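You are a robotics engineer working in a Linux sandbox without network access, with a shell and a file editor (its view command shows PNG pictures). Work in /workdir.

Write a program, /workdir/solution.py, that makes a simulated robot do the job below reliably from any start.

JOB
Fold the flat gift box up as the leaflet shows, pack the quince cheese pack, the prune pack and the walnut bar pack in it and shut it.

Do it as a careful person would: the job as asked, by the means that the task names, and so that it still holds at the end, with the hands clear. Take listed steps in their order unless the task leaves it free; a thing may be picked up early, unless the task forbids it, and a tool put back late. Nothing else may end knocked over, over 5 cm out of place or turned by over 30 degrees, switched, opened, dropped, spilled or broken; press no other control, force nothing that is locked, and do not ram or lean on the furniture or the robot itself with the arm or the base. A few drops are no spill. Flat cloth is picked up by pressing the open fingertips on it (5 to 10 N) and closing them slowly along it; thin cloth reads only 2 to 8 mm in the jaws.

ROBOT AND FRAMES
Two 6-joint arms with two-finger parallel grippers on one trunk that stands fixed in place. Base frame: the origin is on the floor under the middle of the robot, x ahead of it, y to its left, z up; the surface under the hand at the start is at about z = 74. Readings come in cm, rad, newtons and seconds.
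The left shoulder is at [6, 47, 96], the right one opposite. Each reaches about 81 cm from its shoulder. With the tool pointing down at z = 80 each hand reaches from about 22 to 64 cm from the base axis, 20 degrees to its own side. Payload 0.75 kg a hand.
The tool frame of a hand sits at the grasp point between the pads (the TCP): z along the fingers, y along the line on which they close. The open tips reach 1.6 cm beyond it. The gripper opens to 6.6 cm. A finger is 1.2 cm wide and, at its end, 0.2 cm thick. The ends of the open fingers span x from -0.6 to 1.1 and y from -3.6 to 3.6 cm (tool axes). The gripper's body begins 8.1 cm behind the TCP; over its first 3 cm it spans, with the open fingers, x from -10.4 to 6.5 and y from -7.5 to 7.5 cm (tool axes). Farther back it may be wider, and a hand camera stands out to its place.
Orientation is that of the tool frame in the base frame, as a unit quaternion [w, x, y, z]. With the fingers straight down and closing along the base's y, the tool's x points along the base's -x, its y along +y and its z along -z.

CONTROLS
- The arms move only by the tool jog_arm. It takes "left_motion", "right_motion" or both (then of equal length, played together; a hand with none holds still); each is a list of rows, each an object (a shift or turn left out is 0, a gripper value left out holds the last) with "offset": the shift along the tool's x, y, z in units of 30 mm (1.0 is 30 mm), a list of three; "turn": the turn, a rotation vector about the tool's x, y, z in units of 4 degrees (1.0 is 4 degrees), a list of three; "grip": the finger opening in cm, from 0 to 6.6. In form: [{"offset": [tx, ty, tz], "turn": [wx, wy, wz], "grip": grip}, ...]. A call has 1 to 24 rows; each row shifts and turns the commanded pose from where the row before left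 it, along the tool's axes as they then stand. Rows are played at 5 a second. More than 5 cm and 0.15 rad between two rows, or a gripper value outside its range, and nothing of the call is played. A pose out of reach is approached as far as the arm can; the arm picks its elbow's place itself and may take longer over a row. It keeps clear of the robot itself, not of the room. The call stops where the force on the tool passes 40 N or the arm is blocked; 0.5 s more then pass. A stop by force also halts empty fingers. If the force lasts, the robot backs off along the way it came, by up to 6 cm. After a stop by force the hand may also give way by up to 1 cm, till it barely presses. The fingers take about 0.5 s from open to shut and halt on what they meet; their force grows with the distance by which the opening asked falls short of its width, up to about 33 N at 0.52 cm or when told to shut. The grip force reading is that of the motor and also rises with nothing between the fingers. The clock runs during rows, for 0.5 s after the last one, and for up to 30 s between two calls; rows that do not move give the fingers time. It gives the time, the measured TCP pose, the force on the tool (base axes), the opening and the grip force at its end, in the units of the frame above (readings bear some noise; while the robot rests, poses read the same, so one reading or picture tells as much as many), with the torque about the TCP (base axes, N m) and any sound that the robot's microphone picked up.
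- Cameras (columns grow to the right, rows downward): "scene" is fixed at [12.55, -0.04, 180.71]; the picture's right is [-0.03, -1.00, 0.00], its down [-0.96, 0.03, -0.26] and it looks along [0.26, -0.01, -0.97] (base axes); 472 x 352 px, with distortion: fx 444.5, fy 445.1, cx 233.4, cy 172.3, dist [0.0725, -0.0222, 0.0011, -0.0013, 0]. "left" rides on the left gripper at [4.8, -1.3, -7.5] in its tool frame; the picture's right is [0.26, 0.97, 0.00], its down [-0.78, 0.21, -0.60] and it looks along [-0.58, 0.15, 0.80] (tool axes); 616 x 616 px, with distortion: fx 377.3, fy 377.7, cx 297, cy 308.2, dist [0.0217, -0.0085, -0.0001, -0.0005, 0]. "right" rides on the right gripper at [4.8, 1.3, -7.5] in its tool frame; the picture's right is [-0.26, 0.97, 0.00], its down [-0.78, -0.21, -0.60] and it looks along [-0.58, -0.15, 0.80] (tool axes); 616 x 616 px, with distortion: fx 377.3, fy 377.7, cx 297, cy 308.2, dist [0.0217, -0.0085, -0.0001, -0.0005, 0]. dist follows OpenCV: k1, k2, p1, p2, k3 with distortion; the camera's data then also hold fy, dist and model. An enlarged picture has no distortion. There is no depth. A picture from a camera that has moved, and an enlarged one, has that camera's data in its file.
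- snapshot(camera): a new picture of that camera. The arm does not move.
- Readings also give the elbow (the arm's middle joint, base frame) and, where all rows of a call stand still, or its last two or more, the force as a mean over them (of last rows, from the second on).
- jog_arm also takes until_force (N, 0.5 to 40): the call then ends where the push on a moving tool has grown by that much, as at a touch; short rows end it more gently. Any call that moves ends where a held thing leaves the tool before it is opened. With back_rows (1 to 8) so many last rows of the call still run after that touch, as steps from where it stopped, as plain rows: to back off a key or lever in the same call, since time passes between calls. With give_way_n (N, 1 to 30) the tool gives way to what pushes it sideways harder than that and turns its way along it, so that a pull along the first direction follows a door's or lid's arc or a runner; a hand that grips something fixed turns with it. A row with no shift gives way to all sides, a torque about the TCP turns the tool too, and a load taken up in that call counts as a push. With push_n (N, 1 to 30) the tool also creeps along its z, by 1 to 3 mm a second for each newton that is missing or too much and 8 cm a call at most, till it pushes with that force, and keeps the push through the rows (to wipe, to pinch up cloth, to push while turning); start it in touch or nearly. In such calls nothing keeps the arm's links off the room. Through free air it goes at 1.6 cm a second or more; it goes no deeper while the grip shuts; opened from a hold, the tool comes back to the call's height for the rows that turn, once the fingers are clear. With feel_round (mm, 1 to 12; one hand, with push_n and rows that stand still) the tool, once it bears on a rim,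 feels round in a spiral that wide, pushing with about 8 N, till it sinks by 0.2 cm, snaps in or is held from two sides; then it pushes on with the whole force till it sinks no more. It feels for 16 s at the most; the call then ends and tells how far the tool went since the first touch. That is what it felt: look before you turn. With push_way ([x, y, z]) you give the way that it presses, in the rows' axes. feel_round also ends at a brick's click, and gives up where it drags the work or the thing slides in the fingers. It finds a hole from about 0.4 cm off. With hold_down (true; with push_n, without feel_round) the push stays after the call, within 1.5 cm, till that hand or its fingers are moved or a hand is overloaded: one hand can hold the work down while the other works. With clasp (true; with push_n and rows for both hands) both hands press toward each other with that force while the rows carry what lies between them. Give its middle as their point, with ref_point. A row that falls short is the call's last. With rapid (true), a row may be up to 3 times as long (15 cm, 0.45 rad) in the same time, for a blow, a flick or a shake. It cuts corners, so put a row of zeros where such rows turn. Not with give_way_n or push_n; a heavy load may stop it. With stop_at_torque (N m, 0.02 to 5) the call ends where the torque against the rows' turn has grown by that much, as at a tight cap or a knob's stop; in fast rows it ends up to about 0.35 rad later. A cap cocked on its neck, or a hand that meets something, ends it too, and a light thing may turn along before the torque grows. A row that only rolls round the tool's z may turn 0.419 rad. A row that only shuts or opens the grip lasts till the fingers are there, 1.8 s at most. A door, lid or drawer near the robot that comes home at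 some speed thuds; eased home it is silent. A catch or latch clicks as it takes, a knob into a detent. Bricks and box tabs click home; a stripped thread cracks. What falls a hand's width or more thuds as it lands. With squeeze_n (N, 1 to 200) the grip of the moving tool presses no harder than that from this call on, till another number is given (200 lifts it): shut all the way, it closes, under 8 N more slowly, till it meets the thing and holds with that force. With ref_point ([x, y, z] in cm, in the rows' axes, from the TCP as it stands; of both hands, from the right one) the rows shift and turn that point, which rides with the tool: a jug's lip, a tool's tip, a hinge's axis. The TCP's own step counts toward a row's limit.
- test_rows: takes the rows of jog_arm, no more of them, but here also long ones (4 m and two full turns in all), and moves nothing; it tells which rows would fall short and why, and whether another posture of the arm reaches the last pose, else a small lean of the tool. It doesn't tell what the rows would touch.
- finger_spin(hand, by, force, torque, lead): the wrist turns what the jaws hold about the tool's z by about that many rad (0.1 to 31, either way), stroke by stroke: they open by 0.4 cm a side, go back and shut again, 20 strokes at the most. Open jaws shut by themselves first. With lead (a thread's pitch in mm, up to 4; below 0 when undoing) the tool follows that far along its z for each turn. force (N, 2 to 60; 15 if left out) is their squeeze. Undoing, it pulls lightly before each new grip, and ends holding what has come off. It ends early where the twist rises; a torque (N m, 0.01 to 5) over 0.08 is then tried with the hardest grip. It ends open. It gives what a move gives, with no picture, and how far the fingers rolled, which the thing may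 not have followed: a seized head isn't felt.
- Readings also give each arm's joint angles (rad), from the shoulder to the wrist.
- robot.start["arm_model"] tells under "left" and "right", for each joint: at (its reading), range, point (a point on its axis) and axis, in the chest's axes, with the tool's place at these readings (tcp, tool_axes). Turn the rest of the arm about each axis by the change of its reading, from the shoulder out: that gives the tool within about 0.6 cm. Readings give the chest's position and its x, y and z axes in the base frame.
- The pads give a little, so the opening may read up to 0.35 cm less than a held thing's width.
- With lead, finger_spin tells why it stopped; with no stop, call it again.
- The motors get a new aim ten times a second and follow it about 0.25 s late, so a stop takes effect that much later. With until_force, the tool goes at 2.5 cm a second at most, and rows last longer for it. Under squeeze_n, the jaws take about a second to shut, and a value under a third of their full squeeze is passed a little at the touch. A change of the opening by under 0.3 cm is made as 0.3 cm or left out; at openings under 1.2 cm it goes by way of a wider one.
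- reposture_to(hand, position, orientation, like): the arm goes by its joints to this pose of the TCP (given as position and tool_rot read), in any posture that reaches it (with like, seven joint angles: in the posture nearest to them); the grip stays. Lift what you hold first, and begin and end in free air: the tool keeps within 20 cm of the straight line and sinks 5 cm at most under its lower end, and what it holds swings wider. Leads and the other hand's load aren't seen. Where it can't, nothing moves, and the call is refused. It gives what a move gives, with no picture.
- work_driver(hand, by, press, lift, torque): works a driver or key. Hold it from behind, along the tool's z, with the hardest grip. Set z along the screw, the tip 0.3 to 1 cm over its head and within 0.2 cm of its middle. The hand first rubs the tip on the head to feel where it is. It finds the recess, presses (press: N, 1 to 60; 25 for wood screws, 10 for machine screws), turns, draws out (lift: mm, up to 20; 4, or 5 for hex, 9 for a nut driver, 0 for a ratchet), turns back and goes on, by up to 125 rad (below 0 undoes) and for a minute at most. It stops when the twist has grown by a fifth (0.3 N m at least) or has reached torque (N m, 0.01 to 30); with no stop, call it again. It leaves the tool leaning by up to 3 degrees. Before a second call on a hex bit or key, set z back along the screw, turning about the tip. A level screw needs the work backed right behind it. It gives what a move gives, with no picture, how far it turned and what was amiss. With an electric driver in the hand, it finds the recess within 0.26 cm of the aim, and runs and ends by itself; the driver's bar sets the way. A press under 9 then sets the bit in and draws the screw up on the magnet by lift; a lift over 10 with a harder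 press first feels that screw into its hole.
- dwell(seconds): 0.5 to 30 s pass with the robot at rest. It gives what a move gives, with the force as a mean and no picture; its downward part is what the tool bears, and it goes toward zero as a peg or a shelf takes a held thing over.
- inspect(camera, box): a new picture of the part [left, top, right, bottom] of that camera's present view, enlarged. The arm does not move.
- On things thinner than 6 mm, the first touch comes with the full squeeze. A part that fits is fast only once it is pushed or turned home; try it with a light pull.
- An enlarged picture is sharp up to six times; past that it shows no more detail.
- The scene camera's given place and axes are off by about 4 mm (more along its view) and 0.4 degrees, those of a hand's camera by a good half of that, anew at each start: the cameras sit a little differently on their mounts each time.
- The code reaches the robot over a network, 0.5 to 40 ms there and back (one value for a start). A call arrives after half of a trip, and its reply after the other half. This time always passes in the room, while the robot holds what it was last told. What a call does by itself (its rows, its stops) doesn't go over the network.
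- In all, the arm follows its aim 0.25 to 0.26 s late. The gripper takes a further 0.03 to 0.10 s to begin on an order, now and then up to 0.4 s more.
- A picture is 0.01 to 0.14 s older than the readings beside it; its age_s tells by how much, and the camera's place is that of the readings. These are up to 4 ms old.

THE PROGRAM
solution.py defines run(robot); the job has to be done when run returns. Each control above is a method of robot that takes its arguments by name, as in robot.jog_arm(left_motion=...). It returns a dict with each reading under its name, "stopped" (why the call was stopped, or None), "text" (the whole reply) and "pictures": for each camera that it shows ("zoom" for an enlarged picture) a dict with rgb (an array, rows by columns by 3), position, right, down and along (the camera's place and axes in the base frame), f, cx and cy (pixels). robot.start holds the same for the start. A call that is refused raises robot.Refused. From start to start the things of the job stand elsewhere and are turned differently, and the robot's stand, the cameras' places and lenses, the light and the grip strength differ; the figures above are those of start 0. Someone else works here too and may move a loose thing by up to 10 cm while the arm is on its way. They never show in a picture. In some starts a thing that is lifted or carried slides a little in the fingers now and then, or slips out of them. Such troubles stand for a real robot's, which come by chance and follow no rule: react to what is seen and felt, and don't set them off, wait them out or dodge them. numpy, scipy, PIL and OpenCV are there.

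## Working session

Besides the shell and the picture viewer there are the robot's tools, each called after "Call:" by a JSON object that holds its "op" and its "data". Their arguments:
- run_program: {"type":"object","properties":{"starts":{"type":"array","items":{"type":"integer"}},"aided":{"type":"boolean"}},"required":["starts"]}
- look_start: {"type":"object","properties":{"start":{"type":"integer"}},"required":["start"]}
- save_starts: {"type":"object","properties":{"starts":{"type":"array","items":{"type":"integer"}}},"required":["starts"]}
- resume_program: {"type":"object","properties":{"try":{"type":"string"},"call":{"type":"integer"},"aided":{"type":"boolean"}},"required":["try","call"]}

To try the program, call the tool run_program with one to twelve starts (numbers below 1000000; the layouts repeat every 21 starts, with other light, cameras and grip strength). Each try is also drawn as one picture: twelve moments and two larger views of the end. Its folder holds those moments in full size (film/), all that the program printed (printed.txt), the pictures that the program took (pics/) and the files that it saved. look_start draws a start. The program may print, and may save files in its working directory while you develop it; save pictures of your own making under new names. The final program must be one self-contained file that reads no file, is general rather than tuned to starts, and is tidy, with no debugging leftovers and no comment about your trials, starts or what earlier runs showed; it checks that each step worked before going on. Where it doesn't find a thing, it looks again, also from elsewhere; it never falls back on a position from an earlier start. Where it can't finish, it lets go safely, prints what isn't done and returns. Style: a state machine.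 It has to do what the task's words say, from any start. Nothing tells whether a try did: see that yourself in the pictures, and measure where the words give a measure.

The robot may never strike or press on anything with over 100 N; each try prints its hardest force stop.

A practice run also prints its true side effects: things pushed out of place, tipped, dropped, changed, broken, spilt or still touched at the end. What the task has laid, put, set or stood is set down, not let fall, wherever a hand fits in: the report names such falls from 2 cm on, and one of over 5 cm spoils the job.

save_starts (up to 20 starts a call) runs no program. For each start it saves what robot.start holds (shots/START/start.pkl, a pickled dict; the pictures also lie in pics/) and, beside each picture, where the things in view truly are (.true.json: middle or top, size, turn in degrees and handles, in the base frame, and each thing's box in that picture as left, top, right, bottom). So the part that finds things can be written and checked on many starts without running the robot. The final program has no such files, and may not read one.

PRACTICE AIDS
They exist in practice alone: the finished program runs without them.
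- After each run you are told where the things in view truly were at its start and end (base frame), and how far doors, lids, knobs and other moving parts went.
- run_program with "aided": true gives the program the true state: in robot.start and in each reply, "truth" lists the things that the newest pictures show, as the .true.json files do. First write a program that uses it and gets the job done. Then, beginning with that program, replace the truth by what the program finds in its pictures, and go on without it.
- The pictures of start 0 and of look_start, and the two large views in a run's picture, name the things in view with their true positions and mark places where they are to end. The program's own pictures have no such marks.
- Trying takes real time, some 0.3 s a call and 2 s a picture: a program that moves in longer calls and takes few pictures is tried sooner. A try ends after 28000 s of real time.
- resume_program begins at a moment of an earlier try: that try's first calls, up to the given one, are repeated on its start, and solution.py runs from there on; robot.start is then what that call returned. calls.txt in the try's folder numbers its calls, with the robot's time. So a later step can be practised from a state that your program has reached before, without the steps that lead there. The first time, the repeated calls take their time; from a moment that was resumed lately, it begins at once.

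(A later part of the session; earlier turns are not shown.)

```bash
cd /workdir/dev; cat see.py
```

```text
HINGES = [n for n in PANELS if n != 'base']
SLOTS = [[(s * 2.9, -8.69), (s * 6.55, -8.69), (s * 6.55, -8.22), (s * 2.9, -8.22)][::-s] for s in (1, -1)]
def inside(poly, x, y):
    poly = np.asarray(poly); ax, ay = poly[:, 0, None], poly[:, 1, None]
    bx, by = np.roll(ax, -1, 0), np.roll(ay, -1, 0)
    cross = ((ay > y) != (by > y)) & (x < (bx - ax) * (y - ay) / (by - ay + 1e-12) + ax)
    return cross.sum(0) % 2 == 1
def rim_samples(gap=0.45):
    """Points along the panels' edges: panel, place, outward normal, and whether a crease runs there."""
    rows = []
    for k, (name, (_, _, _, poly)) in enumerate(PANELS.items()):
        for loop in [poly] + (SLOTS if name == 'base' else []):
            for a, b in zip(loop, loop[1:] + loop[:1]):
                a, b = np.array(a), np.array(b); L = np.linalg.norm(b - a)
                n = np.array([b[1] - a[1], a[0] - b[0]]) / L
                m = max(1, int(L / gap))
                if L > 0.6: rows += [(k, *(a + (b - a) * (i + .5) / m), *n) for i in range(m)]
    rows = np.array(rows); k = rows[:, 0].astype(int); P, N = rows[:, 1:3], rows[:, 3:5]
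    other = np.full(len(k), -1)
    for j, (_, _, _, poly) in enumerate(PANELS.values()):
        other[inside(poly, *(P + N * 0.06).T) & (k != j)] = j
    other[(k == 0) & (np.abs(P[:, 0]) < 7) & (np.abs(P[:, 1]) < 9)] = -1
    return k, P, N, other
RIM = rim_samples()
class Box:
    def __init__(self, x, y, yaw, z=74.15):
        self.p = np.array([x, y, z], float); self.R = Rz(yaw); self.ang = {n: 0.0 for n in HINGES}
    def copy(self):
        b = Box(0, 0, 0); b.p, b.R, b.ang = self.p.copy(), self.R.copy(), dict(self.ang); return b
    def bent(self, folds):
        box = self.copy()
        box.ang.update(folds)
        return box
    @property
    def yaw(self): return math.atan2(self.R[1, 0], self.R[0, 0])
    def frames(self):
        f = panel_frames(self.ang)
        return np.array([self.R @ f[n][0] for n in PANELS]), np.array([self.p + self.R @ f[n][1] for n in PANELS])
    def point(self, name, x, y, z=0.0):
        R, t = panel_frames(self.ang)[name]
        return self.p + self.R @ (R @ [x, y, z] + t)
class View:
    """A picture with its camera's place (p, R), which the estimate keeps up to date."""
    def __init__(self, pic, cam, q=None, tool=None):
        self.pic, self.cam, self.q, self.tool = pic, cam, q, tool
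        self.screens = np.zeros((0, 4))
        self.R0 = Rot.from_matrix(np.column_stack([pic['right'], pic['down'], pic['along']])).as_matrix(); self.p0 = np.array(pic['position'], float)
        self.p, self.R = self.p0, self.R0
        self.h, self.w = pic['rgb'].shape[:2]
        self.balance(0.0)
    def balance(self, cast):
        """Takes a colour cast out of the picture."""
        self.rgb = (self.pic['rgb'].astype(np.float32) + 6) * np.exp([-cast / 2, 0, cast / 2]).astype(np.float32)
        rgb = cv2.GaussianBlur(self.rgb, (0, 0), 0.8)
        self.warm, self.light = np.log(rgb[..., 0] / rgb[..., 2]), np.log(rgb[..., 0] + rgb[..., 1])
    def place(self): return self.p, self.R
    def project(self, P):
        C = (np.atleast_2d(P) - self.p) @ self.R; pic = self.pic
        z = np.maximum(C[:, 2], 0.5); x, y = C[:, 0] / z, C[:, 1] / z
        if 'dist' in pic:
            k1, k2, p1, p2, k3 = pic['dist']; r2 = np.minimum(x * x + y * y, 2.0); k = 1 + r2 * (k1 + r2 * (k2 + r2 * k3))
            x, y = x * k + 2 * p1 * x * y + p2 * (r2 + 2 * x * x), y * k + p1 * (r2 + 2 * y * y) + 2 * p2 * x * y
        return np.column_stack([pic['f'] * x + pic['cx'], pic.get('fy', pic['f']) * y + pic['cy']])
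    def rays(self, u):
        pic = self.pic; u = np.atleast_2d(np.asarray(u, float))
        K = np.array([[pic['f'], 0, pic['cx']], [0, pic.get('fy', pic['f']), pic['cy']], [0, 0, 1]])
        xy = cv2.undistortPoints(u[:, None, :], K, np.array(pic.get('dist', np.zeros(5)), float))[:, 0]
        return np.column_stack([xy, np.ones(len(xy))]) @ self.place()[1].T
    def on_plane(self, u, z):
        p = self.place()[0]; d = self.rays(u)
        return p + d * ((z - p[2]) / d[:, 2])[:, None]
    def screened(self, W):
        d, c = W - self.p, self.screens[:, :3] - self.p
        far = np.linalg.norm(d, axis=1)[:, None]
        along = d / far @ c.T; t = np.clip(along, 0, far)
        return ((c * c).sum(1) - 2 * t * along + t * t < self.screens[:, 3] ** 2).any(1)
    def sample(self, img, u):
        u = u.astype(np.float32)
        return cv2.remap(img, u[..., 0], u[..., 1], cv2.INTER_LINEAR, borderMode=cv2.BORDER_REPLICATE)
def ray_hits(Rs, ts, eye, P):
    """For each panel, the fraction of the way from eye to P at which the ray passes through it (inf if it doesn't)."""
    out = np.full((len(Rs), len(P)), np.inf)
    for j, (_, _, _, poly) in enumerate(PANELS.values()):
        o = (eye - ts[j]) @ Rs[j]; d = (P - eye) @ Rs[j]
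        s = -o[2] / np.where(np.abs(d[:, 2]) < 1e-9, 1e-9, d[:, 2])
        ok = (s > 0) & inside(poly, o[0] + s * d[:, 0], o[1] + s * d[:, 1])
        out[j, ok] = s[ok]
    return out
def visible_rim(box, view):
    """The rim points in sight: panel, place in it, picture point, picture normal, and whether card lies behind."""
    k, P, N, other = RIM; Rs, ts = box.frames(); eye, cam = view.place()
    L = np.column_stack([P, np.zeros(len(P))]); W = np.einsum('nij,nj->ni', Rs[k], L) + ts[k]
    out = np.einsum('nij,nj->ni', Rs[k][:, :, :2], N); up = Rs[k][:, :, 2]; along = np.cross(up, out)
    side = np.cross(along, W - eye); side /= np.linalg.norm(side, axis=1)[:, None]
    side *= np.sign((side * out).sum(1))[:, None]
    L[:, 2] = np.sign((side * up).sum(1)) * CARD / 2; W = W + up * L[:, 2:]
    u = view.project(W); n = view.project(W + side * 0.05) - u; t = view.project(W + along * 0.05) - u
    t /= np.linalg.norm(t, axis=1)[:, None] + 1e-9; t = np.column_stack([t[:, 1], -t[:, 0]]); n = t * np.sign((t * n).sum(1))[:, None]
    ok = ((W - eye) @ cam[:, 2] > 3) & (u > 4).all(1) & (u[:, 0] < view.w - 5) & (u[:, 1] < view.h - 5)
    depth = np.linalg.norm(W - eye, axis=1); ok &= ~view.screened(W)
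    hits = ray_hits(Rs, ts, eye, W + side * 0.1); hits[k, np.arange(len(k))] = np.inf
    ok &= ~((hits.min(0) - 1) * depth < -0.25)
    backed = np.isfinite(ray_hits(Rs, ts, eye, W + side * 0.2)).any(0) | np.isfinite(ray_hits(Rs, ts, eye, W + side * 0.6)).any(0)
    bent = np.abs((Rs[k][:, :, 2] * Rs[other][:, :, 2]).sum(1)) < 0.8
    ok &= (other < 0) | (bent & (~backed | (other > k)))
    ok &= ~(backed & (np.abs(hits.min(0) - 1) * depth < 0.5) & (other < 0) & (np.abs(up[:, 2]) > 0.95))
    return k[ok], L[ok], u[ok], n[ok], backed[ok]
def find_edges(view, u, n, backed, reach):
    """Seeks the card's edge along each normal; gives the offset in pixels and a weight."""
    s = np.arange(-reach - 3, reach + 4, 1.0); line = u[:, None, :] + n[:, None, :] * s[None, :, None]
    warm, light = view.sample(view.warm, line), view.sample(view.light, line)
    mid = slice(3, -3); near = np.exp(-0.5 * (s[mid] / (0.8 * reach + 1)) ** 2)
    drop = warm[:, 2:-4] - warm[:, 4:-2]
    clear = (warm[:, :-6] > 0.1) & (warm[:, 6:] < -0.1) & (warm[:, :-6] - warm[:, 6:] > 0.45)
    step = np.abs(light[:, 2:-4] - light[:, 4:-2])
    both = (warm[:, :-6] > 0.25) & (warm[:, 6:] > 0.25) & (step > 0.04)
    raw = np.where(backed[:, None], step, drop)
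    score = np.where(backed[:, None], np.minimum(step, 0.3) * both, drop * clear) * near
    score *= (line[:, mid] > 2).all(2) & (line[:, mid, 0] < view.w - 3) & (line[:, mid, 1] < view.h - 3)
    score[:, 1:-1] *= (raw[:, 1:-1] >= raw[:, :-2]) & (raw[:, 1:-1] >= raw[:, 2:]); score[:, [0, -1]] = 0
    i = np.clip(score.argmax(1), 1, score.shape[1] - 2); r = np.arange(len(u))
    a, b, c = raw[r, i - 1], raw[r, i], raw[r, i + 1]
    off = s[mid][i] + np.clip(0.5 * (a - c) / np.minimum(a - 2 * b + c, -1e-6), -0.5, 0.5)
    return off, (score[r, i] > 0) * np.where(backed, 0.4, 1.0)
PLACE, ANGLES, SCENE = slice(0, 3), slice(3, 17), slice(17, 23)
OFFSET = {'left': slice(23, 29), 'right': slice(41, 47)}
MOUNT = {'left': slice(29, 35), 'right': slice(47, 53)}
LOCAL = {'left': slice(35, 41), 'right': slice(53, 59)}
LOCAL_SD = np.repeat([0.08, 0.003], 3)
BELOW = {n: [k for k, m in enumerate(PANELS) if n in (m, PANELS[m][0], PANELS[m][0] and PANELS[PANELS[m][0]][0], PANELS[m][0] and PANELS[PANELS[m][0]][0] and PANELS[PANELS[PANELS[m][0]][0]][0])] for n in HINGES}
class Estimate:
    """The box's place and folds, with the errors of the arms' readings and of the cameras' places: mean x, covariance C."""
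    tilt = 0.0
    def __init__(self, table=74.0):
        self.x = np.zeros(59); sd = np.zeros(59); self.table = table
        sd[PLACE] = 3, 3, 0.1; sd[ANGLES] = 0.2; sd[SCENE] = 0.4, 0.4, 0.6, 0.007, 0.007, 0.007
        for h in OFFSET:
            sd[OFFSET[h]] = 0.012, 0.006, 0.008, 0.055, 0.03, 0.06; sd[MOUNT[h]] = np.repeat([0.2, 0.004], 3); sd[LOCAL[h]] = LOCAL_SD
        self.C = np.diag(sd ** 2); self.seen_at = {}
    def box(self, x=None):
        x = self.x if x is None else x
        b = Box(*x[PLACE], self.table + CARD / 2); b.ang = dict(zip(HINGES, x[ANGLES]), tilt=self.tilt); return b
    def index(self, name): return 3 + HINGES.index(name)
    def reset(self, i, value, sd):
        if value is not None: self.x[i] = value
        self.C[i, :] = self.C[:, i] = 0; self.C[i, i] = sd ** 2
    def expect(self, sd=5.0, **angles):
        for name, a in angles.items(): self.reset(self.index(name), a, sd)
    def loosen(self, cm, deg):
        self.C[PLACE, PLACE] += np.diag([cm, cm, math.radians(deg)]) ** 2
    def sd(self, name): return math.sqrt(self.C[self.index(name), self.index(name)])
    def kept(self, h, q):
        if h not in self.seen_at: return 0.0
        return math.exp(-np.sum(((q - self.seen_at[h]) / [0.3, 0.3, 0.5, 0.7, 0.7, 1.0]) ** 2))
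    def true_pose(self, h, q, x=None, kept=None):
        x = self.x if x is None else x; e = x[LOCAL[h]] * (self.kept(h, q) if kept is None else kept)
        p, R = fk(h, q + x[OFFSET[h]])
        return p + e[:3], rotv(e[3:]) @ R
    def camera(self, view, x):
        if view.cam == 'scene': return view.p0 + x[SCENE][:3], rotv(x[SCENE][3:]) @ view.R0
        p, R = self.true_pose(view.cam, view.q, x, 1.0); m = x[MOUNT[view.cam]]; p0, R0 = view.tool
        return p + R @ (R0.T @ (view.p0 - p0) + m[:3]), R @ rotv(m[3:]) @ R0.T @ view.R0
    def admit(self, view):
        h = view.cam
        if h != 'scene':
            k = self.kept(h, view.q); s = LOCAL[h]; self.seen_at[h] = view.q
            self.x[s] *= k; self.C[s, :] *= k; self.C[:, s] *= k; self.C[s, s] += np.diag(LOCAL_SD ** 2) * (1 - k * k + 0.01)
        view.p, view.R = self.camera(view, self.x)
        return view
    def slopes(self, view, x, box, k, W, n):
        """How far each rim point W of panel k moves along its picture normal n for each unknown."""
        u = view.project(W)
        g = np.column_stack([((view.project(W + 0.01 * e) - u) * n).sum(1) / 0.01 for e in np.eye(3)])
        J = np.zeros((len(W), len(x))); J[:, :2] = g[:, :2]; J[:, 2] = np.cross(W - box.p, g)[:, 2]
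        Rs, ts = box.frames()
        for j, name in enumerate(HINGES):
            _, pt, ax, _ = PANELS[name]; m = np.isin(k, BELOW[name])
            J[m, 3 + j] = np.cross(W[m] - Rs[j + 1] @ [*pt, 0] - ts[j + 1], g[m]) @ (Rs[j + 1] @ [*ax, 0]) * math.pi / 180
        G = -np.column_stack([g, np.cross(W - view.p, g)])
        h = view.cam
        for i in np.r_[SCENE] if h == 'scene' else np.r_[OFFSET[h], MOUNT[h], LOCAL[h]]:
            y = x.copy(); y[i] += 1e-4; p, R = self.camera(view, y)
            J[:, i] = G @ np.r_[p - view.p, logR(R @ view.R.T)] / 1e-4
        return J
    def scan(self, views, x, ranges):
        """The angles of these folds, each within its range, at which most of the rim beyond them lies on edges in the pictures."""
        beyond = [k for name in ranges for k in BELOW[name]]
        def score(angles):
            box, total = self.box(x).bent(angles), 0.0
            for view in views:
                k, _, u, n, backed = visible_rim(box, view)
                m = np.isin(k, beyond)
                if m.any():
                    off, weight = find_edges(view, u[m], n[m], backed[m], 7)
                    total += (weight * np.exp(-(off / 4.5) ** 2) - 0.15 * (1 - 0.6 * backed[m])).sum()
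            return total
        steps = [np.arange(low, high + 1, 3.0 * len(ranges)) for low, high in ranges.values()]
        return max((dict(zip(ranges, angles)) for angles in itertools.product(*steps)), key=score) if ranges else {}
    def fit(self, views, reaches=(20, 12, 8, 5, 4, 3), x=None, skip=()):
        """Fits everything to the card's edges in these views; gives mean, covariance and the share of the rim that matched."""
        x = (self.x if x is None else x).copy(); info = np.linalg.inv(self.C)
        for reach in reaches:
            box = self.box(x); found = []
            for w in views:
                w.p, w.R = self.camera(w, x)
                k, L, u, n, backed = visible_rim(box, w)
                keep = ~np.isin(k, skip); k, L, u, n, backed = k[keep], L[keep], u[keep], n[keep], backed[keep]
                if len(k) == 0: continue
                r = max(3, int(reach * (0.5 if w.cam == 'scene' and 'dist' in w.pic else 1)))
                off, wt = find_edges(w, u, n, backed, r)
                found.append((w, k, L, u + n * off[:, None], n, wt * (~backed | (reach <= 12)), backed, r))
            for inner in range(3):
                box = self.box(x); Rs, ts = box.frames(); H = info.copy(); g = info @ (self.x - x); good = total = 0
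                for w, k, L, target, n, wt, backed, r in found:
                    w.p, w.R = self.camera(w, x); W = np.einsum('nij,nj->ni', Rs[k], L) + ts[k]
                    miss = ((w.project(W) - target) * n).sum(1); J = self.slopes(w, x, box, k, W, n)
                    weight = wt / (1 + (miss / max(1.0, r / (2 + 2 * inner))) ** 2) ** 2 / (3 * max(1, r / 6)) ** 2
                    H += J.T @ (J * weight[:, None]); g -= J.T @ (weight * miss); w.match = (k, target, miss, wt, backed)
                    good += (wt * (np.abs(miss) < 1.5)).sum(); total += (1 - 0.6 * backed).sum()
                x += np.linalg.solve(H, g)
        for w in views: w.p, w.R = self.camera(w, x)
        C = np.linalg.inv(H)
        return x, (C + C.T) / 2, good / max(total, 1), good


CELL, SHUT_SIZE = 0.5, (17.6, 18.6, 5.3)
MAP_LOW, MAP_SHAPE = np.array([5.0, -70.0]), (160, 290)


def plan_points(z):
    """The cells of the table's map as points at this height; rows run along x, columns along y."""
    i, j = np.indices(MAP_SHAPE)
    return np.column_stack([MAP_LOW[0] + CELL * i.ravel(), MAP_LOW[1] + CELL * j.ravel(), np.full(i.size, z)])


def plan_view(view, z):
    """The picture's warmth on the table's map, and which cells are in sight."""
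    P = plan_points(z)
    u = view.project(P)
    seen = (u > 1).all(1) & (u < [view.w - 2, view.h - 2]).all(1) & ~view.screened(P) & ((P - view.p) @ view.R[:, 2] > 3)
    return view.sample(view.warm, u.reshape(*MAP_SHAPE, 2)), seen.reshape(MAP_SHAPE)


def colour_casts(view, z):
    """How much warmer than usual the blue table looks: one value, or none if too little of it shows."""
    warm, seen = plan_view(view, z)
    x, y, _ = plan_points(z).T.reshape(3, *MAP_SHAPE)
    table = warm[seen & (warm < 0.03) & (x > 28) & (x < 58) & (np.abs(y) < 44)]
    return [float(np.percentile(table, 40)) + 0.28] if len(table) > 400 else []


def find_box(view, box, turns):
    """The place (x, y, yaw) at which the box's outline best parts card from table, and how well it does, up to 1."""
    warm, seen = plan_view(view, box.p[2])
    card = ((warm > 0.18) * 1.0 - (warm < -0.1)) * seen
    half, best = 84, (-1e9, None)
    padded = np.pad(card.astype(np.float32), half)
    for turn in turns:
        turned = box.copy()
        turned.R = Rz(box.yaw + math.radians(turn))
        shape = np.zeros((2 * half + 1,) * 2, np.uint8)
        for R, t, panel in zip(*turned.frames(), PANELS.values()):
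            P = np.array([t + R @ [*c, 0] for c in panel[3]])
            P = view.p + (P - view.p) * ((box.p[2] - view.p[2]) / (P[:, 2] - view.p[2]))[:, None]
            cv2.fillPoly(shape, [np.round(((P - box.p)[:, 1::-1] / CELL + half) * 16).astype(np.int32)], 1, shift=4)
        kernel = np.ones((7, 7), np.uint8)
        weights = 0.15 * shape + (shape - cv2.erode(shape, kernel)) - (cv2.dilate(shape, kernel) - shape).astype(float)
        score = cv2.matchTemplate(padded, weights.astype(np.float32), cv2.TM_CCORR) / np.abs(weights).sum()
        i, j = np.unravel_index(score.argmax(), score.shape)
        best = max(best, (score[i, j], (*(MAP_LOW + CELL * np.array([i, j])), turned.yaw)))
    return best[1], best[0]


def stray_card(view, box, table):
    """The area of the table, in square centimetres, that card hides just beyond the outline of a shut box."""
    warm, seen = plan_view(view, box.p[2])
    outlines = []
    for margin in (0.7, 5.0):
        P = box.p + (CUBE * (np.array(SHUT_SIZE) + [2 * margin, 2 * margin, margin])) @ box.R.T
        P = view.p + (P - view.p) * ((box.p[2] - view.p[2]) / (P[:, 2] - view.p[2]))[:, None]
        hull = cv2.convexHull(np.round((P[:, :2] - MAP_LOW)[:, ::-1] / CELL * 16).astype(np.int32))
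        outlines.append(cv2.fillConvexPoly(np.zeros(MAP_SHAPE, np.uint8), hull, 1, shift=4) > 0)
    return ((warm > 0.3) & seen & table & outlines[1] & ~outlines[0]).sum() * CELL ** 2


LEAFLET, LEAFLET_LEAN = (42.0, 33.0), 0.33


def find_leaflet(view, z):
    """The ends of the leaflet's foot, the right one first, and how well its pale margin stands out, up to 1."""
    logs = np.log(cv2.GaussianBlur(view.rgb, (0, 0), 0.6))
    half, height = LEAFLET[0] / 2, np.linspace(1.5, 16, 8)
    rim = np.array([(u, 0, 0, 1) for u in np.linspace(1 - half, half - 1, 24)] + [(s * half, v, -s, 0) for s in (1, -1) for v in height])

    def scores(places, gap):
        x, y, yaw = places.T[:, :, None]
        colours = []
        for u, v in ((rim[:, :2] + rim[:, 2:] * gap).T, (rim[:, :2] - rim[:, 2:] * gap).T):
            back = v * math.sin(LEAFLET_LEAN)
            P = np.stack(np.broadcast_arrays(x + back * np.cos(yaw) - u * np.sin(yaw), y + back * np.sin(yaw) + u * np.cos(yaw),
                                             z + v * math.cos(LEAFLET_LEAN)), -1)
            pixels = view.project(P.reshape(-1, 3)).reshape(len(places), -1, 2)
            colours.append(view.sample(logs, pixels))
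        paper, beyond = colours
        pale = np.abs(paper[..., 0] - paper[..., 2] - 0.08) < 0.24
        step = np.minimum(paper[..., 0] - beyond[..., 0], 2.5 * (paper[..., 2] - beyond[..., 2]) + 0.1)
        return (np.clip(step / 0.4, 0, 1) * pale).mean(1)

    grid = np.array(list(itertools.product(np.arange(40, 78, 1.2), np.arange(-24, 37, 2.0), np.radians(range(-36, 37, 4)))))
    near = np.array(list(itertools.product(np.arange(-2, 2.1, 0.4), np.arange(-3, 3.1, 0.6), np.radians(range(-4, 5)))))
    near = near + grid[scores(grid, 1.5).argmax()]
    fine = scores(near, 0.9) + scores(near, 1.5)
    x, y, yaw = near[fine.argmax()]
    return [np.array([x - s * half * math.sin(yaw), y + s * half * math.cos(yaw)]) for s in (-1, 1)], fine.max() / 2


def find_table(view, z):
    """The cells of the map that lie on the table, and the x of its near edge."""
    warm, seen = plan_view(view, z)
    blue = cv2.morphologyEx(((warm < -0.16) & seen).astype(np.uint8), cv2.MORPH_OPEN, np.ones((3, 3), np.uint8))
    top = cv2.fillConvexPoly(np.zeros_like(blue), cv2.convexHull(cv2.findNonZero(blue)), 1) > 0
    first = blue.argmax(0)[blue.any(0)]
    return top, MAP_LOW[0] + CELL * np.percentile(first, 20)


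PACKS = {'quince': (7.0, 4.5, 2.2), 'prune': (8.5, 4.8, 2.2), 'walnut': (8.0, 4.0, 2.0)}
CUBE = np.array(list(itertools.product((-0.5, 0.5), (-0.5, 0.5), (0, 1))))


class Pack:
    """A pack whose size is its length, its width and its height as it lies."""

    def __init__(self, name, x, y, yaw, floor, size=None):
        self.name, self.p, self.yaw = name, np.array([x, y, floor], float), yaw
        self.size = np.array(PACKS[name] if size is None else size)

    def corners(self, margin=0.0):
        return self.p + (CUBE * (self.size + [2 * margin, 2 * margin, 0])) @ Rz(self.yaw).T

    def balls(self):
        spots = np.array([[u, v, 0.5] for u in (-0.33, 0, 0.33) for v in (-0.22, 0.22)]) * self.size
        return np.column_stack([self.p + spots @ Rz(self.yaw).T, np.full(6, 2.0)])

    def covers(self, P, margin=0.0):
        return (np.abs((P - self.p) @ Rz(self.yaw))[:, :2] < self.size[:2] / 2 + margin).all(1)

    def crowds(self, other, margin):
        """Whether one of two packs lies on the other, or where a finger comes down beside it."""
        def claim(pack):
            outline = np.array([[u, v, 0] for u in np.linspace(-0.5, 0.5, 7) for v in (-0.5, 0, 0.5)]) * pack.size
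            fingers = np.array([[u, s * (pack.size[1] / 2 + v), 0] for u in (-1.5, 1.5) for v in (1.0, 2.0) for s in (1, -1)])
            return pack.p + np.vstack([outline, fingers]) @ Rz(pack.yaw).T
        return self.covers(claim(other), margin).any() or other.covers(claim(self), margin).any()


def pack_tint(name, rgb):
    """1 or more where a pixel has the pack's colour, 0 on the table, the lit card and the labels."""
    r, g, b = np.moveaxis(np.log(cv2.GaussianBlur(rgb, (0, 0), 0.6)), -1, 0)
    warm, green = r - b, g - (r + b) / 2
    tints = {'quince': (warm - 0.62) / 0.35 * (green > -0.06), 'prune': -green / 0.28 * (warm < 0.3), 'walnut': (green - 0.22 * np.maximum(warm, 0)) / 0.24}
    return np.maximum(tints[name], 0)


def find_pack(view, name, floor_at, allowed):
    """The pack whose outline best fits its colour in the allowed part of the map, and the share of the outline that fits."""
    tint = pack_tint(name, view.rgb)
    P = plan_points(floor_at(None) + 1.8)
    u = view.project(P)
    seen = (u > 1).all(1) & (u < [view.w - 2, view.h - 2]).all(1) & allowed(P)
    mapped = view.sample(tint, u.reshape(*MAP_SHAPE, 2)) * seen.reshape(MAP_SHAPE)
    strongest = np.sort(mapped, None)[-int(5 / CELL ** 2)]
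    tinted = tint > max(0.45, 0.7 * strongest - 0.4)
    mapped = np.pad(np.minimum(mapped / max(1, strongest), 1), 16).astype(np.float32)
    cells = np.column_stack([*(np.indices((33, 33)).reshape(2, -1) - 16) * CELL, np.zeros(33 * 33)])
    best = (0.12, None)
    for yaw in np.radians(range(0, 180, 12)):
        core, body, near, far = (Pack(name, 0, 0, yaw, 0).covers(cells, m) for m in (-1.1, 0.1, 1.0, 2.5))
        ring, around = body & ~core, far & ~near
        score = cv2.matchTemplate(mapped, (ring / ring.sum() - 1.5 * around / around.sum()).reshape(33, 33).astype(np.float32), cv2.TM_CCORR)
        if score.max() > best[0]:
            best = score.max(), (*(MAP_LOW + CELL * np.array(np.unravel_index(score.argmax(), score.shape))), yaw)
    if best[1] is None:
        return None, 0.0
    rough = Pack(name, *best[1], floor_at(best[1][:2]))
    level = rough.p[2] + 1.5
    points = view.on_plane(np.argwhere(tinted)[:, ::-1], level)
    count, labels = cv2.connectedComponents(tinted.astype(np.uint8))
    labels = labels[tinted]
    sizes = np.bincount(labels[rough.covers(points, 0.5)], minlength=count)
    points = points[(sizes[labels] > 0.1 * sizes.max()) & rough.covers(points, 3.0)]
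    if len(points) < 10:
        return None, 0.0
    ways = np.array([[*polar(a), 0] for a in range(0, 360, 12)])
    fits = []
    for size in (rough.size, rough.size[[0, 2, 1]]):
        def misses(v):
            C = Pack(name, *v[:3], rough.p[2], size).corners() - view.p
            outline = view.p + C * ((level - view.p[2]) / C[:, 2:])
            return np.r_[(points @ ways.T).max(0) - (outline @ ways.T).max(0) - v[3], 2 * (v[3] + 0.1)]
        fit = least_squares(misses, [*rough.p[:2], rough.yaw, -0.1], loss='cauchy', f_scale=0.15)
        fits.append((np.mean(np.abs(fit.fun) < 0.3) - 0.15 * len(fits), Pack(name, *fit.x[:3], rough.p[2], size)))
    return max(fits, key=lambda f: f[0])[::-1]
```

```bash
cd /workdir/dev; ls; cat mk; cat base.py; cat kin.py; cat model.py
```

```text
arms.py
base.py
dbg.py
e1.py
e2.py
e3.py
e4.py
job.py
kin.py
l
mk
model.py
off.py
old
plan.py
s
see.py
task.py
tt
v
x.py
#!/usr/bin/env python3
import sys,glob,base64,pickle,py_compile,os
os.chdir('/workdir/dev'); a=sys.argv[1:]
src='\n\n'.join(open(f).read() for f in ['base.py','kin.py','model.py','see.py','plan.py','arms.py','job.py','task.py','dbg.py']+[x for x in a if x.endswith('.py')])
rest=[x for x in a if not x.endswith('.py')]
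if rest:
    f=sorted(glob.glob(f'/workdir/runs/{rest[0].zfill(3)}*/ck_{rest[1]}.pkl'))[-1]; raw=open(f,'rb').read()
    src+=f'\nRESUME=({rest[1]!r},{base64.b64encode(raw)!r})\n'; print('resume',f.split('/')[-2],'call',pickle.loads(raw)['n'])
src+='''
_run=run
def run(robot):
    import traceback
    try: _run(robot)
    except Exception: log(traceback.format_exc()[-700:])
'''
open('../solution.py','w').write(src); py_compile.compile('../solution.py',doraise=True)
import copy
import itertools
import math
import re
import numpy as np
import cv2
from scipy.optimize import least_squares
from scipy.spatial.transform import Rotation as Rot

def unit(v):
    v = np.asarray(v, float)
    return v / np.linalg.norm(v)
def rotv(v): return Rot.from_rotvec(np.asarray(v, float)).as_matrix()
def rot(axis, deg): return rotv(unit(axis) * math.radians(deg))
def logR(R): return Rot.from_matrix(R).as_rotvec()
def qmat(q): return Rot.from_quat([q[1], q[2], q[3], q[0]]).as_matrix()
def matq(R):
    q = Rot.from_matrix(R).as_quat(); return [float(q[3]), float(q[0]), float(q[1]), float(q[2])]
def tool(z, y):
    z = unit(z); y = np.asarray(y, float); y = unit(y - z * (y @ z))
    return np.column_stack([np.cross(y, z), y, z])
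def tand(a):
    return math.tan(math.radians(a))


def polar(a):
    return math.cos(math.radians(a)), math.sin(math.radians(a))
def f1(v, n=1): return np.round(np.asarray(v, float), n).tolist()

def log(*a):
    with open('log.txt', 'a') as f: print(*a, file=f)
SHORT = {'left side': 'near', 'right side': 'far', 'left front ear': 'near_fe', 'right front ear': 'far_fe', 'left back ear': 'near_be', 'right back ear': 'far_be', 'front wall': 'front', 'wall top': 'top', 'inner wall': 'inner', 'back wall': 'back', 'lid': 'lid', 'left lid wing': 'near_wing', 'right lid wing': 'far_wing', 'lid flap': 'flap'}
def project(pic, P):
    P = np.atleast_2d(np.asarray(P, float)) - pic['position']
    z = P @ pic['along']; x = P @ pic['right'] / z; y = P @ pic['down'] / z
    if 'dist' in pic:
        k1, k2, p1, p2, k3 = pic['dist']; r2 = x * x + y * y; k = 1 + r2 * (k1 + r2 * (k2 + r2 * k3))
        x, y = x * k + 2 * p1 * x * y + p2 * (r2 + 2 * x * x), y * k + p1 * (r2 + 2 * y * y) + 2 * p2 * x * y
    return np.column_stack([pic['f'] * x + pic['cx'], pic.get('fy', pic['f']) * y + pic['cy']])
UPPER, UPPER_BEND, FORE, WRIST = 30.594, 0.1974, 30.0, 19.97
LIMITS = np.array([[-3.054, 3.054], [-1.815, 1.2217], [0.035, 3.106], [-3.054, 3.054], [-1.832, 2.199], [-3.054, 3.054]])
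SHOULDER = np.array([6.0, -47.0, 96.0])
MIRROR = {'left': np.diag([1.0, -1.0, 1.0]), 'right': np.eye(3)}
TOOL0 = np.array([[0.0, 0, 1], [0, 1, 0], [-1, 0, 0]])
def Rx(a): c, s = math.cos(a), math.sin(a); return np.array([[1, 0, 0], [0, c, -s], [0, s, c]])
def Ry(a): c, s = math.cos(a), math.sin(a); return np.array([[c, 0, s], [0, 1, 0], [-s, 0, c]])
def Rz(a): c, s = math.cos(a), math.sin(a); return np.array([[c, -s, 0], [s, c, 0], [0, 0, 1]])
def fk(h, q, full=False):
    M = MIRROR[h]; A = Rz(q[0])
    e = SHOULDER + A @ Ry(q[1] + UPPER_BEND) @ [0, 0, UPPER]
    F = A @ Ry(q[1] + q[2] - math.pi / 2); w = e + F[:, 0] * FORE
    G = F @ Rx(q[3]); H = G @ Ry(q[4]); R = H @ Rx(q[5]) @ TOOL0
    p = w + R[:, 2] * WRIST
    if full:
        s = -1 if h == 'left' else 1
        axes = [s * M @ a for a in (A[:, 2], A[:, 1], A[:, 1], F[:, 0], G[:, 1], H[:, 0])]
        pts = [M @ a for a in (SHOULDER, SHOULDER, e, w, w, w)]
        return M @ p, M @ R @ M, np.array(axes), np.array(pts)
    return M @ p, M @ R @ M
def postures(h, p, R):
    """For one pose or an array of them: the joint angles, the elbow's place, and how far the pose is beyond reach."""
    M = MIRROR[h]
    w = (p - R[..., 2] * WRIST) @ M - SHOULDER
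    span = np.linalg.norm(w, axis=-1)
    bend = np.arccos(np.clip((span ** 2 - UPPER ** 2 - FORE ** 2) / (2 * UPPER * FORE), -1, 1))
    swing = np.arctan2(w[..., 1], w[..., 0])
    upper = np.arccos(w[..., 2] / span) - np.arctan2(FORE * np.sin(bend), UPPER + FORE * np.cos(bend))
    F = Rot.from_euler('ZY', np.stack([swing, upper + bend - math.pi / 2], -1).reshape(-1, 2)).as_matrix().reshape(R.shape)
    W = F.swapaxes(-1, -2) @ M @ R @ M @ TOOL0.T
    q = np.stack([swing, upper - UPPER_BEND, bend + UPPER_BEND, np.arctan2(W[..., 1, 0], -W[..., 2, 0]),
                  np.arccos(np.clip(W[..., 0, 0], -1, 1)), np.arctan2(W[..., 0, 1], W[..., 0, 2])], -1)
    return q, (SHOULDER + w - F[..., 0] * FORE) @ M, np.maximum(span - UPPER - FORE, 0)
def ik(h, p, R, near=None):
    """The joint angles for a pose, of its two wrist postures the nearer one; None beyond reach."""
    q, _, beyond = postures(h, p, R)
    if beyond > 0 or near is None:
        return None if beyond > 0 else q
    both = np.array([q, q * [1, 1, 1, 1, -1, 1] + [0, 0, 0, math.pi, 0, math.pi]])
    both[:, 3::2] = near[3::2] + (both[:, 3::2] - near[3::2] + math.pi) % (2 * math.pi) - math.pi
    return both[np.abs(both - near).sum(1).argmin()]
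def jac(h, q):
    p, R, ax, pt = fk(h, q, True)
    return np.vstack([np.cross(ax, p - pt).T, ax.T])
def joints(r, h): return np.delete(np.array(r[h + '_joint angles'], float), 2)
CARD = 0.3
def _mirror(poly): return [(-x, y) for x, y in poly][::-1]
def _flip(poly): return [(x, -y) for x, y in poly][::-1]
def _sym(half): return list(half) + _mirror(half)
_SIDE = [(8.65, -8.83), (13.72, -8.83), (13.72, 8.83), (8.65, 8.83)]
_FEAR = [(8.97, -14.72), (12.5, -14.72), (13.5, -12.73), (13.5, -8.83), (8.97, -8.83)]
_BEAR = [(8.97, 8.83), (13.5, 8.83), (13.5, 12.55), (12.5, 14.52), (8.97, 14.52)]
_WING = [(8.25, 14.8), (9.05, 14.97), (9.85, 15.5), (10.65, 16.45), (11.5, 17.8), (12.4, 19.45), (12.4, 28.95), (8.25, 30.55)]
# name: parent, a point of the crease, its axis, outline (anticlockwise, in the flat blank)
PANELS = {
    'base': (None, None, None, _sym([(8.65, -9.16), (8.65, 9.16)])),
    'far': ('base', (8.65, 0), (0, -1), _SIDE),
    'near': ('base', (-8.65, 0), (0, 1), _mirror(_SIDE)),
    'far_fe': ('far', (0, -8.83), (-1, 0), _FEAR),
    'near_fe': ('near', (0, -8.83), (-1, 0), _mirror(_FEAR)),
    'far_be': ('far', (0, 8.83), (1, 0), _BEAR),
    'near_be': ('near', (0, 8.83), (1, 0), _mirror(_BEAR)),
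    'front': ('base', (0, -9.16), (-1, 0), _sym([(8.72, -14.26), (8.72, -9.16)])),
    'top': ('front', (0, -14.26), (-1, 0), _sym([(8.35, -14.93), (8.35, -14.26)])),
    'inner': ('top', (0, -14.93), (-1, 0), _sym([(3.0, -19.72), (3.2, -20.04), (6.25, -20.04), (6.45, -19.72), (8.03, -19.72), (8.33, -14.93)])),
    'back': ('base', (0, 9.16), (1, 0), _sym([(8.62, 9.16), (8.62, 14.26)])),
    'lid': ('back', (0, 14.26), (1, 0), _sym([(8.22, 14.26), (8.22, 31.3)])),
    'far_wing': ('lid', (8.25, 0), (0, -1), _WING),
    'near_wing': ('lid', (-8.25, 0), (0, 1), _mirror(_WING)),
    'flap': ('lid', (0, 31.3), (1, 0), _sym([(7.68, 31.3), (6.5, 35.5)])),
}
def panel_frames(ang):
    """Each panel's (R, t): flat blank coordinates (z = 0 in mid card) to box coordinates."""
    tipped, pivot = Rx(math.radians(ang.get('tilt', 0.0))), np.array([0, -9.31, -CARD / 2])
    out = {'base': (tipped, pivot - tipped @ pivot)}
    for n, (par, pt, ax, _) in PANELS.items():
        if par is None: continue
        a = math.radians(ang.get(n, 0.0)); c = np.array([pt[0], pt[1], 0.0])
        Q = Rx(a * ax[0]) if ax[0] else Ry(a * ax[1])
        R, t = out[par]
        out[n] = (R @ Q, t + R @ (c - Q @ c))
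    return out
```

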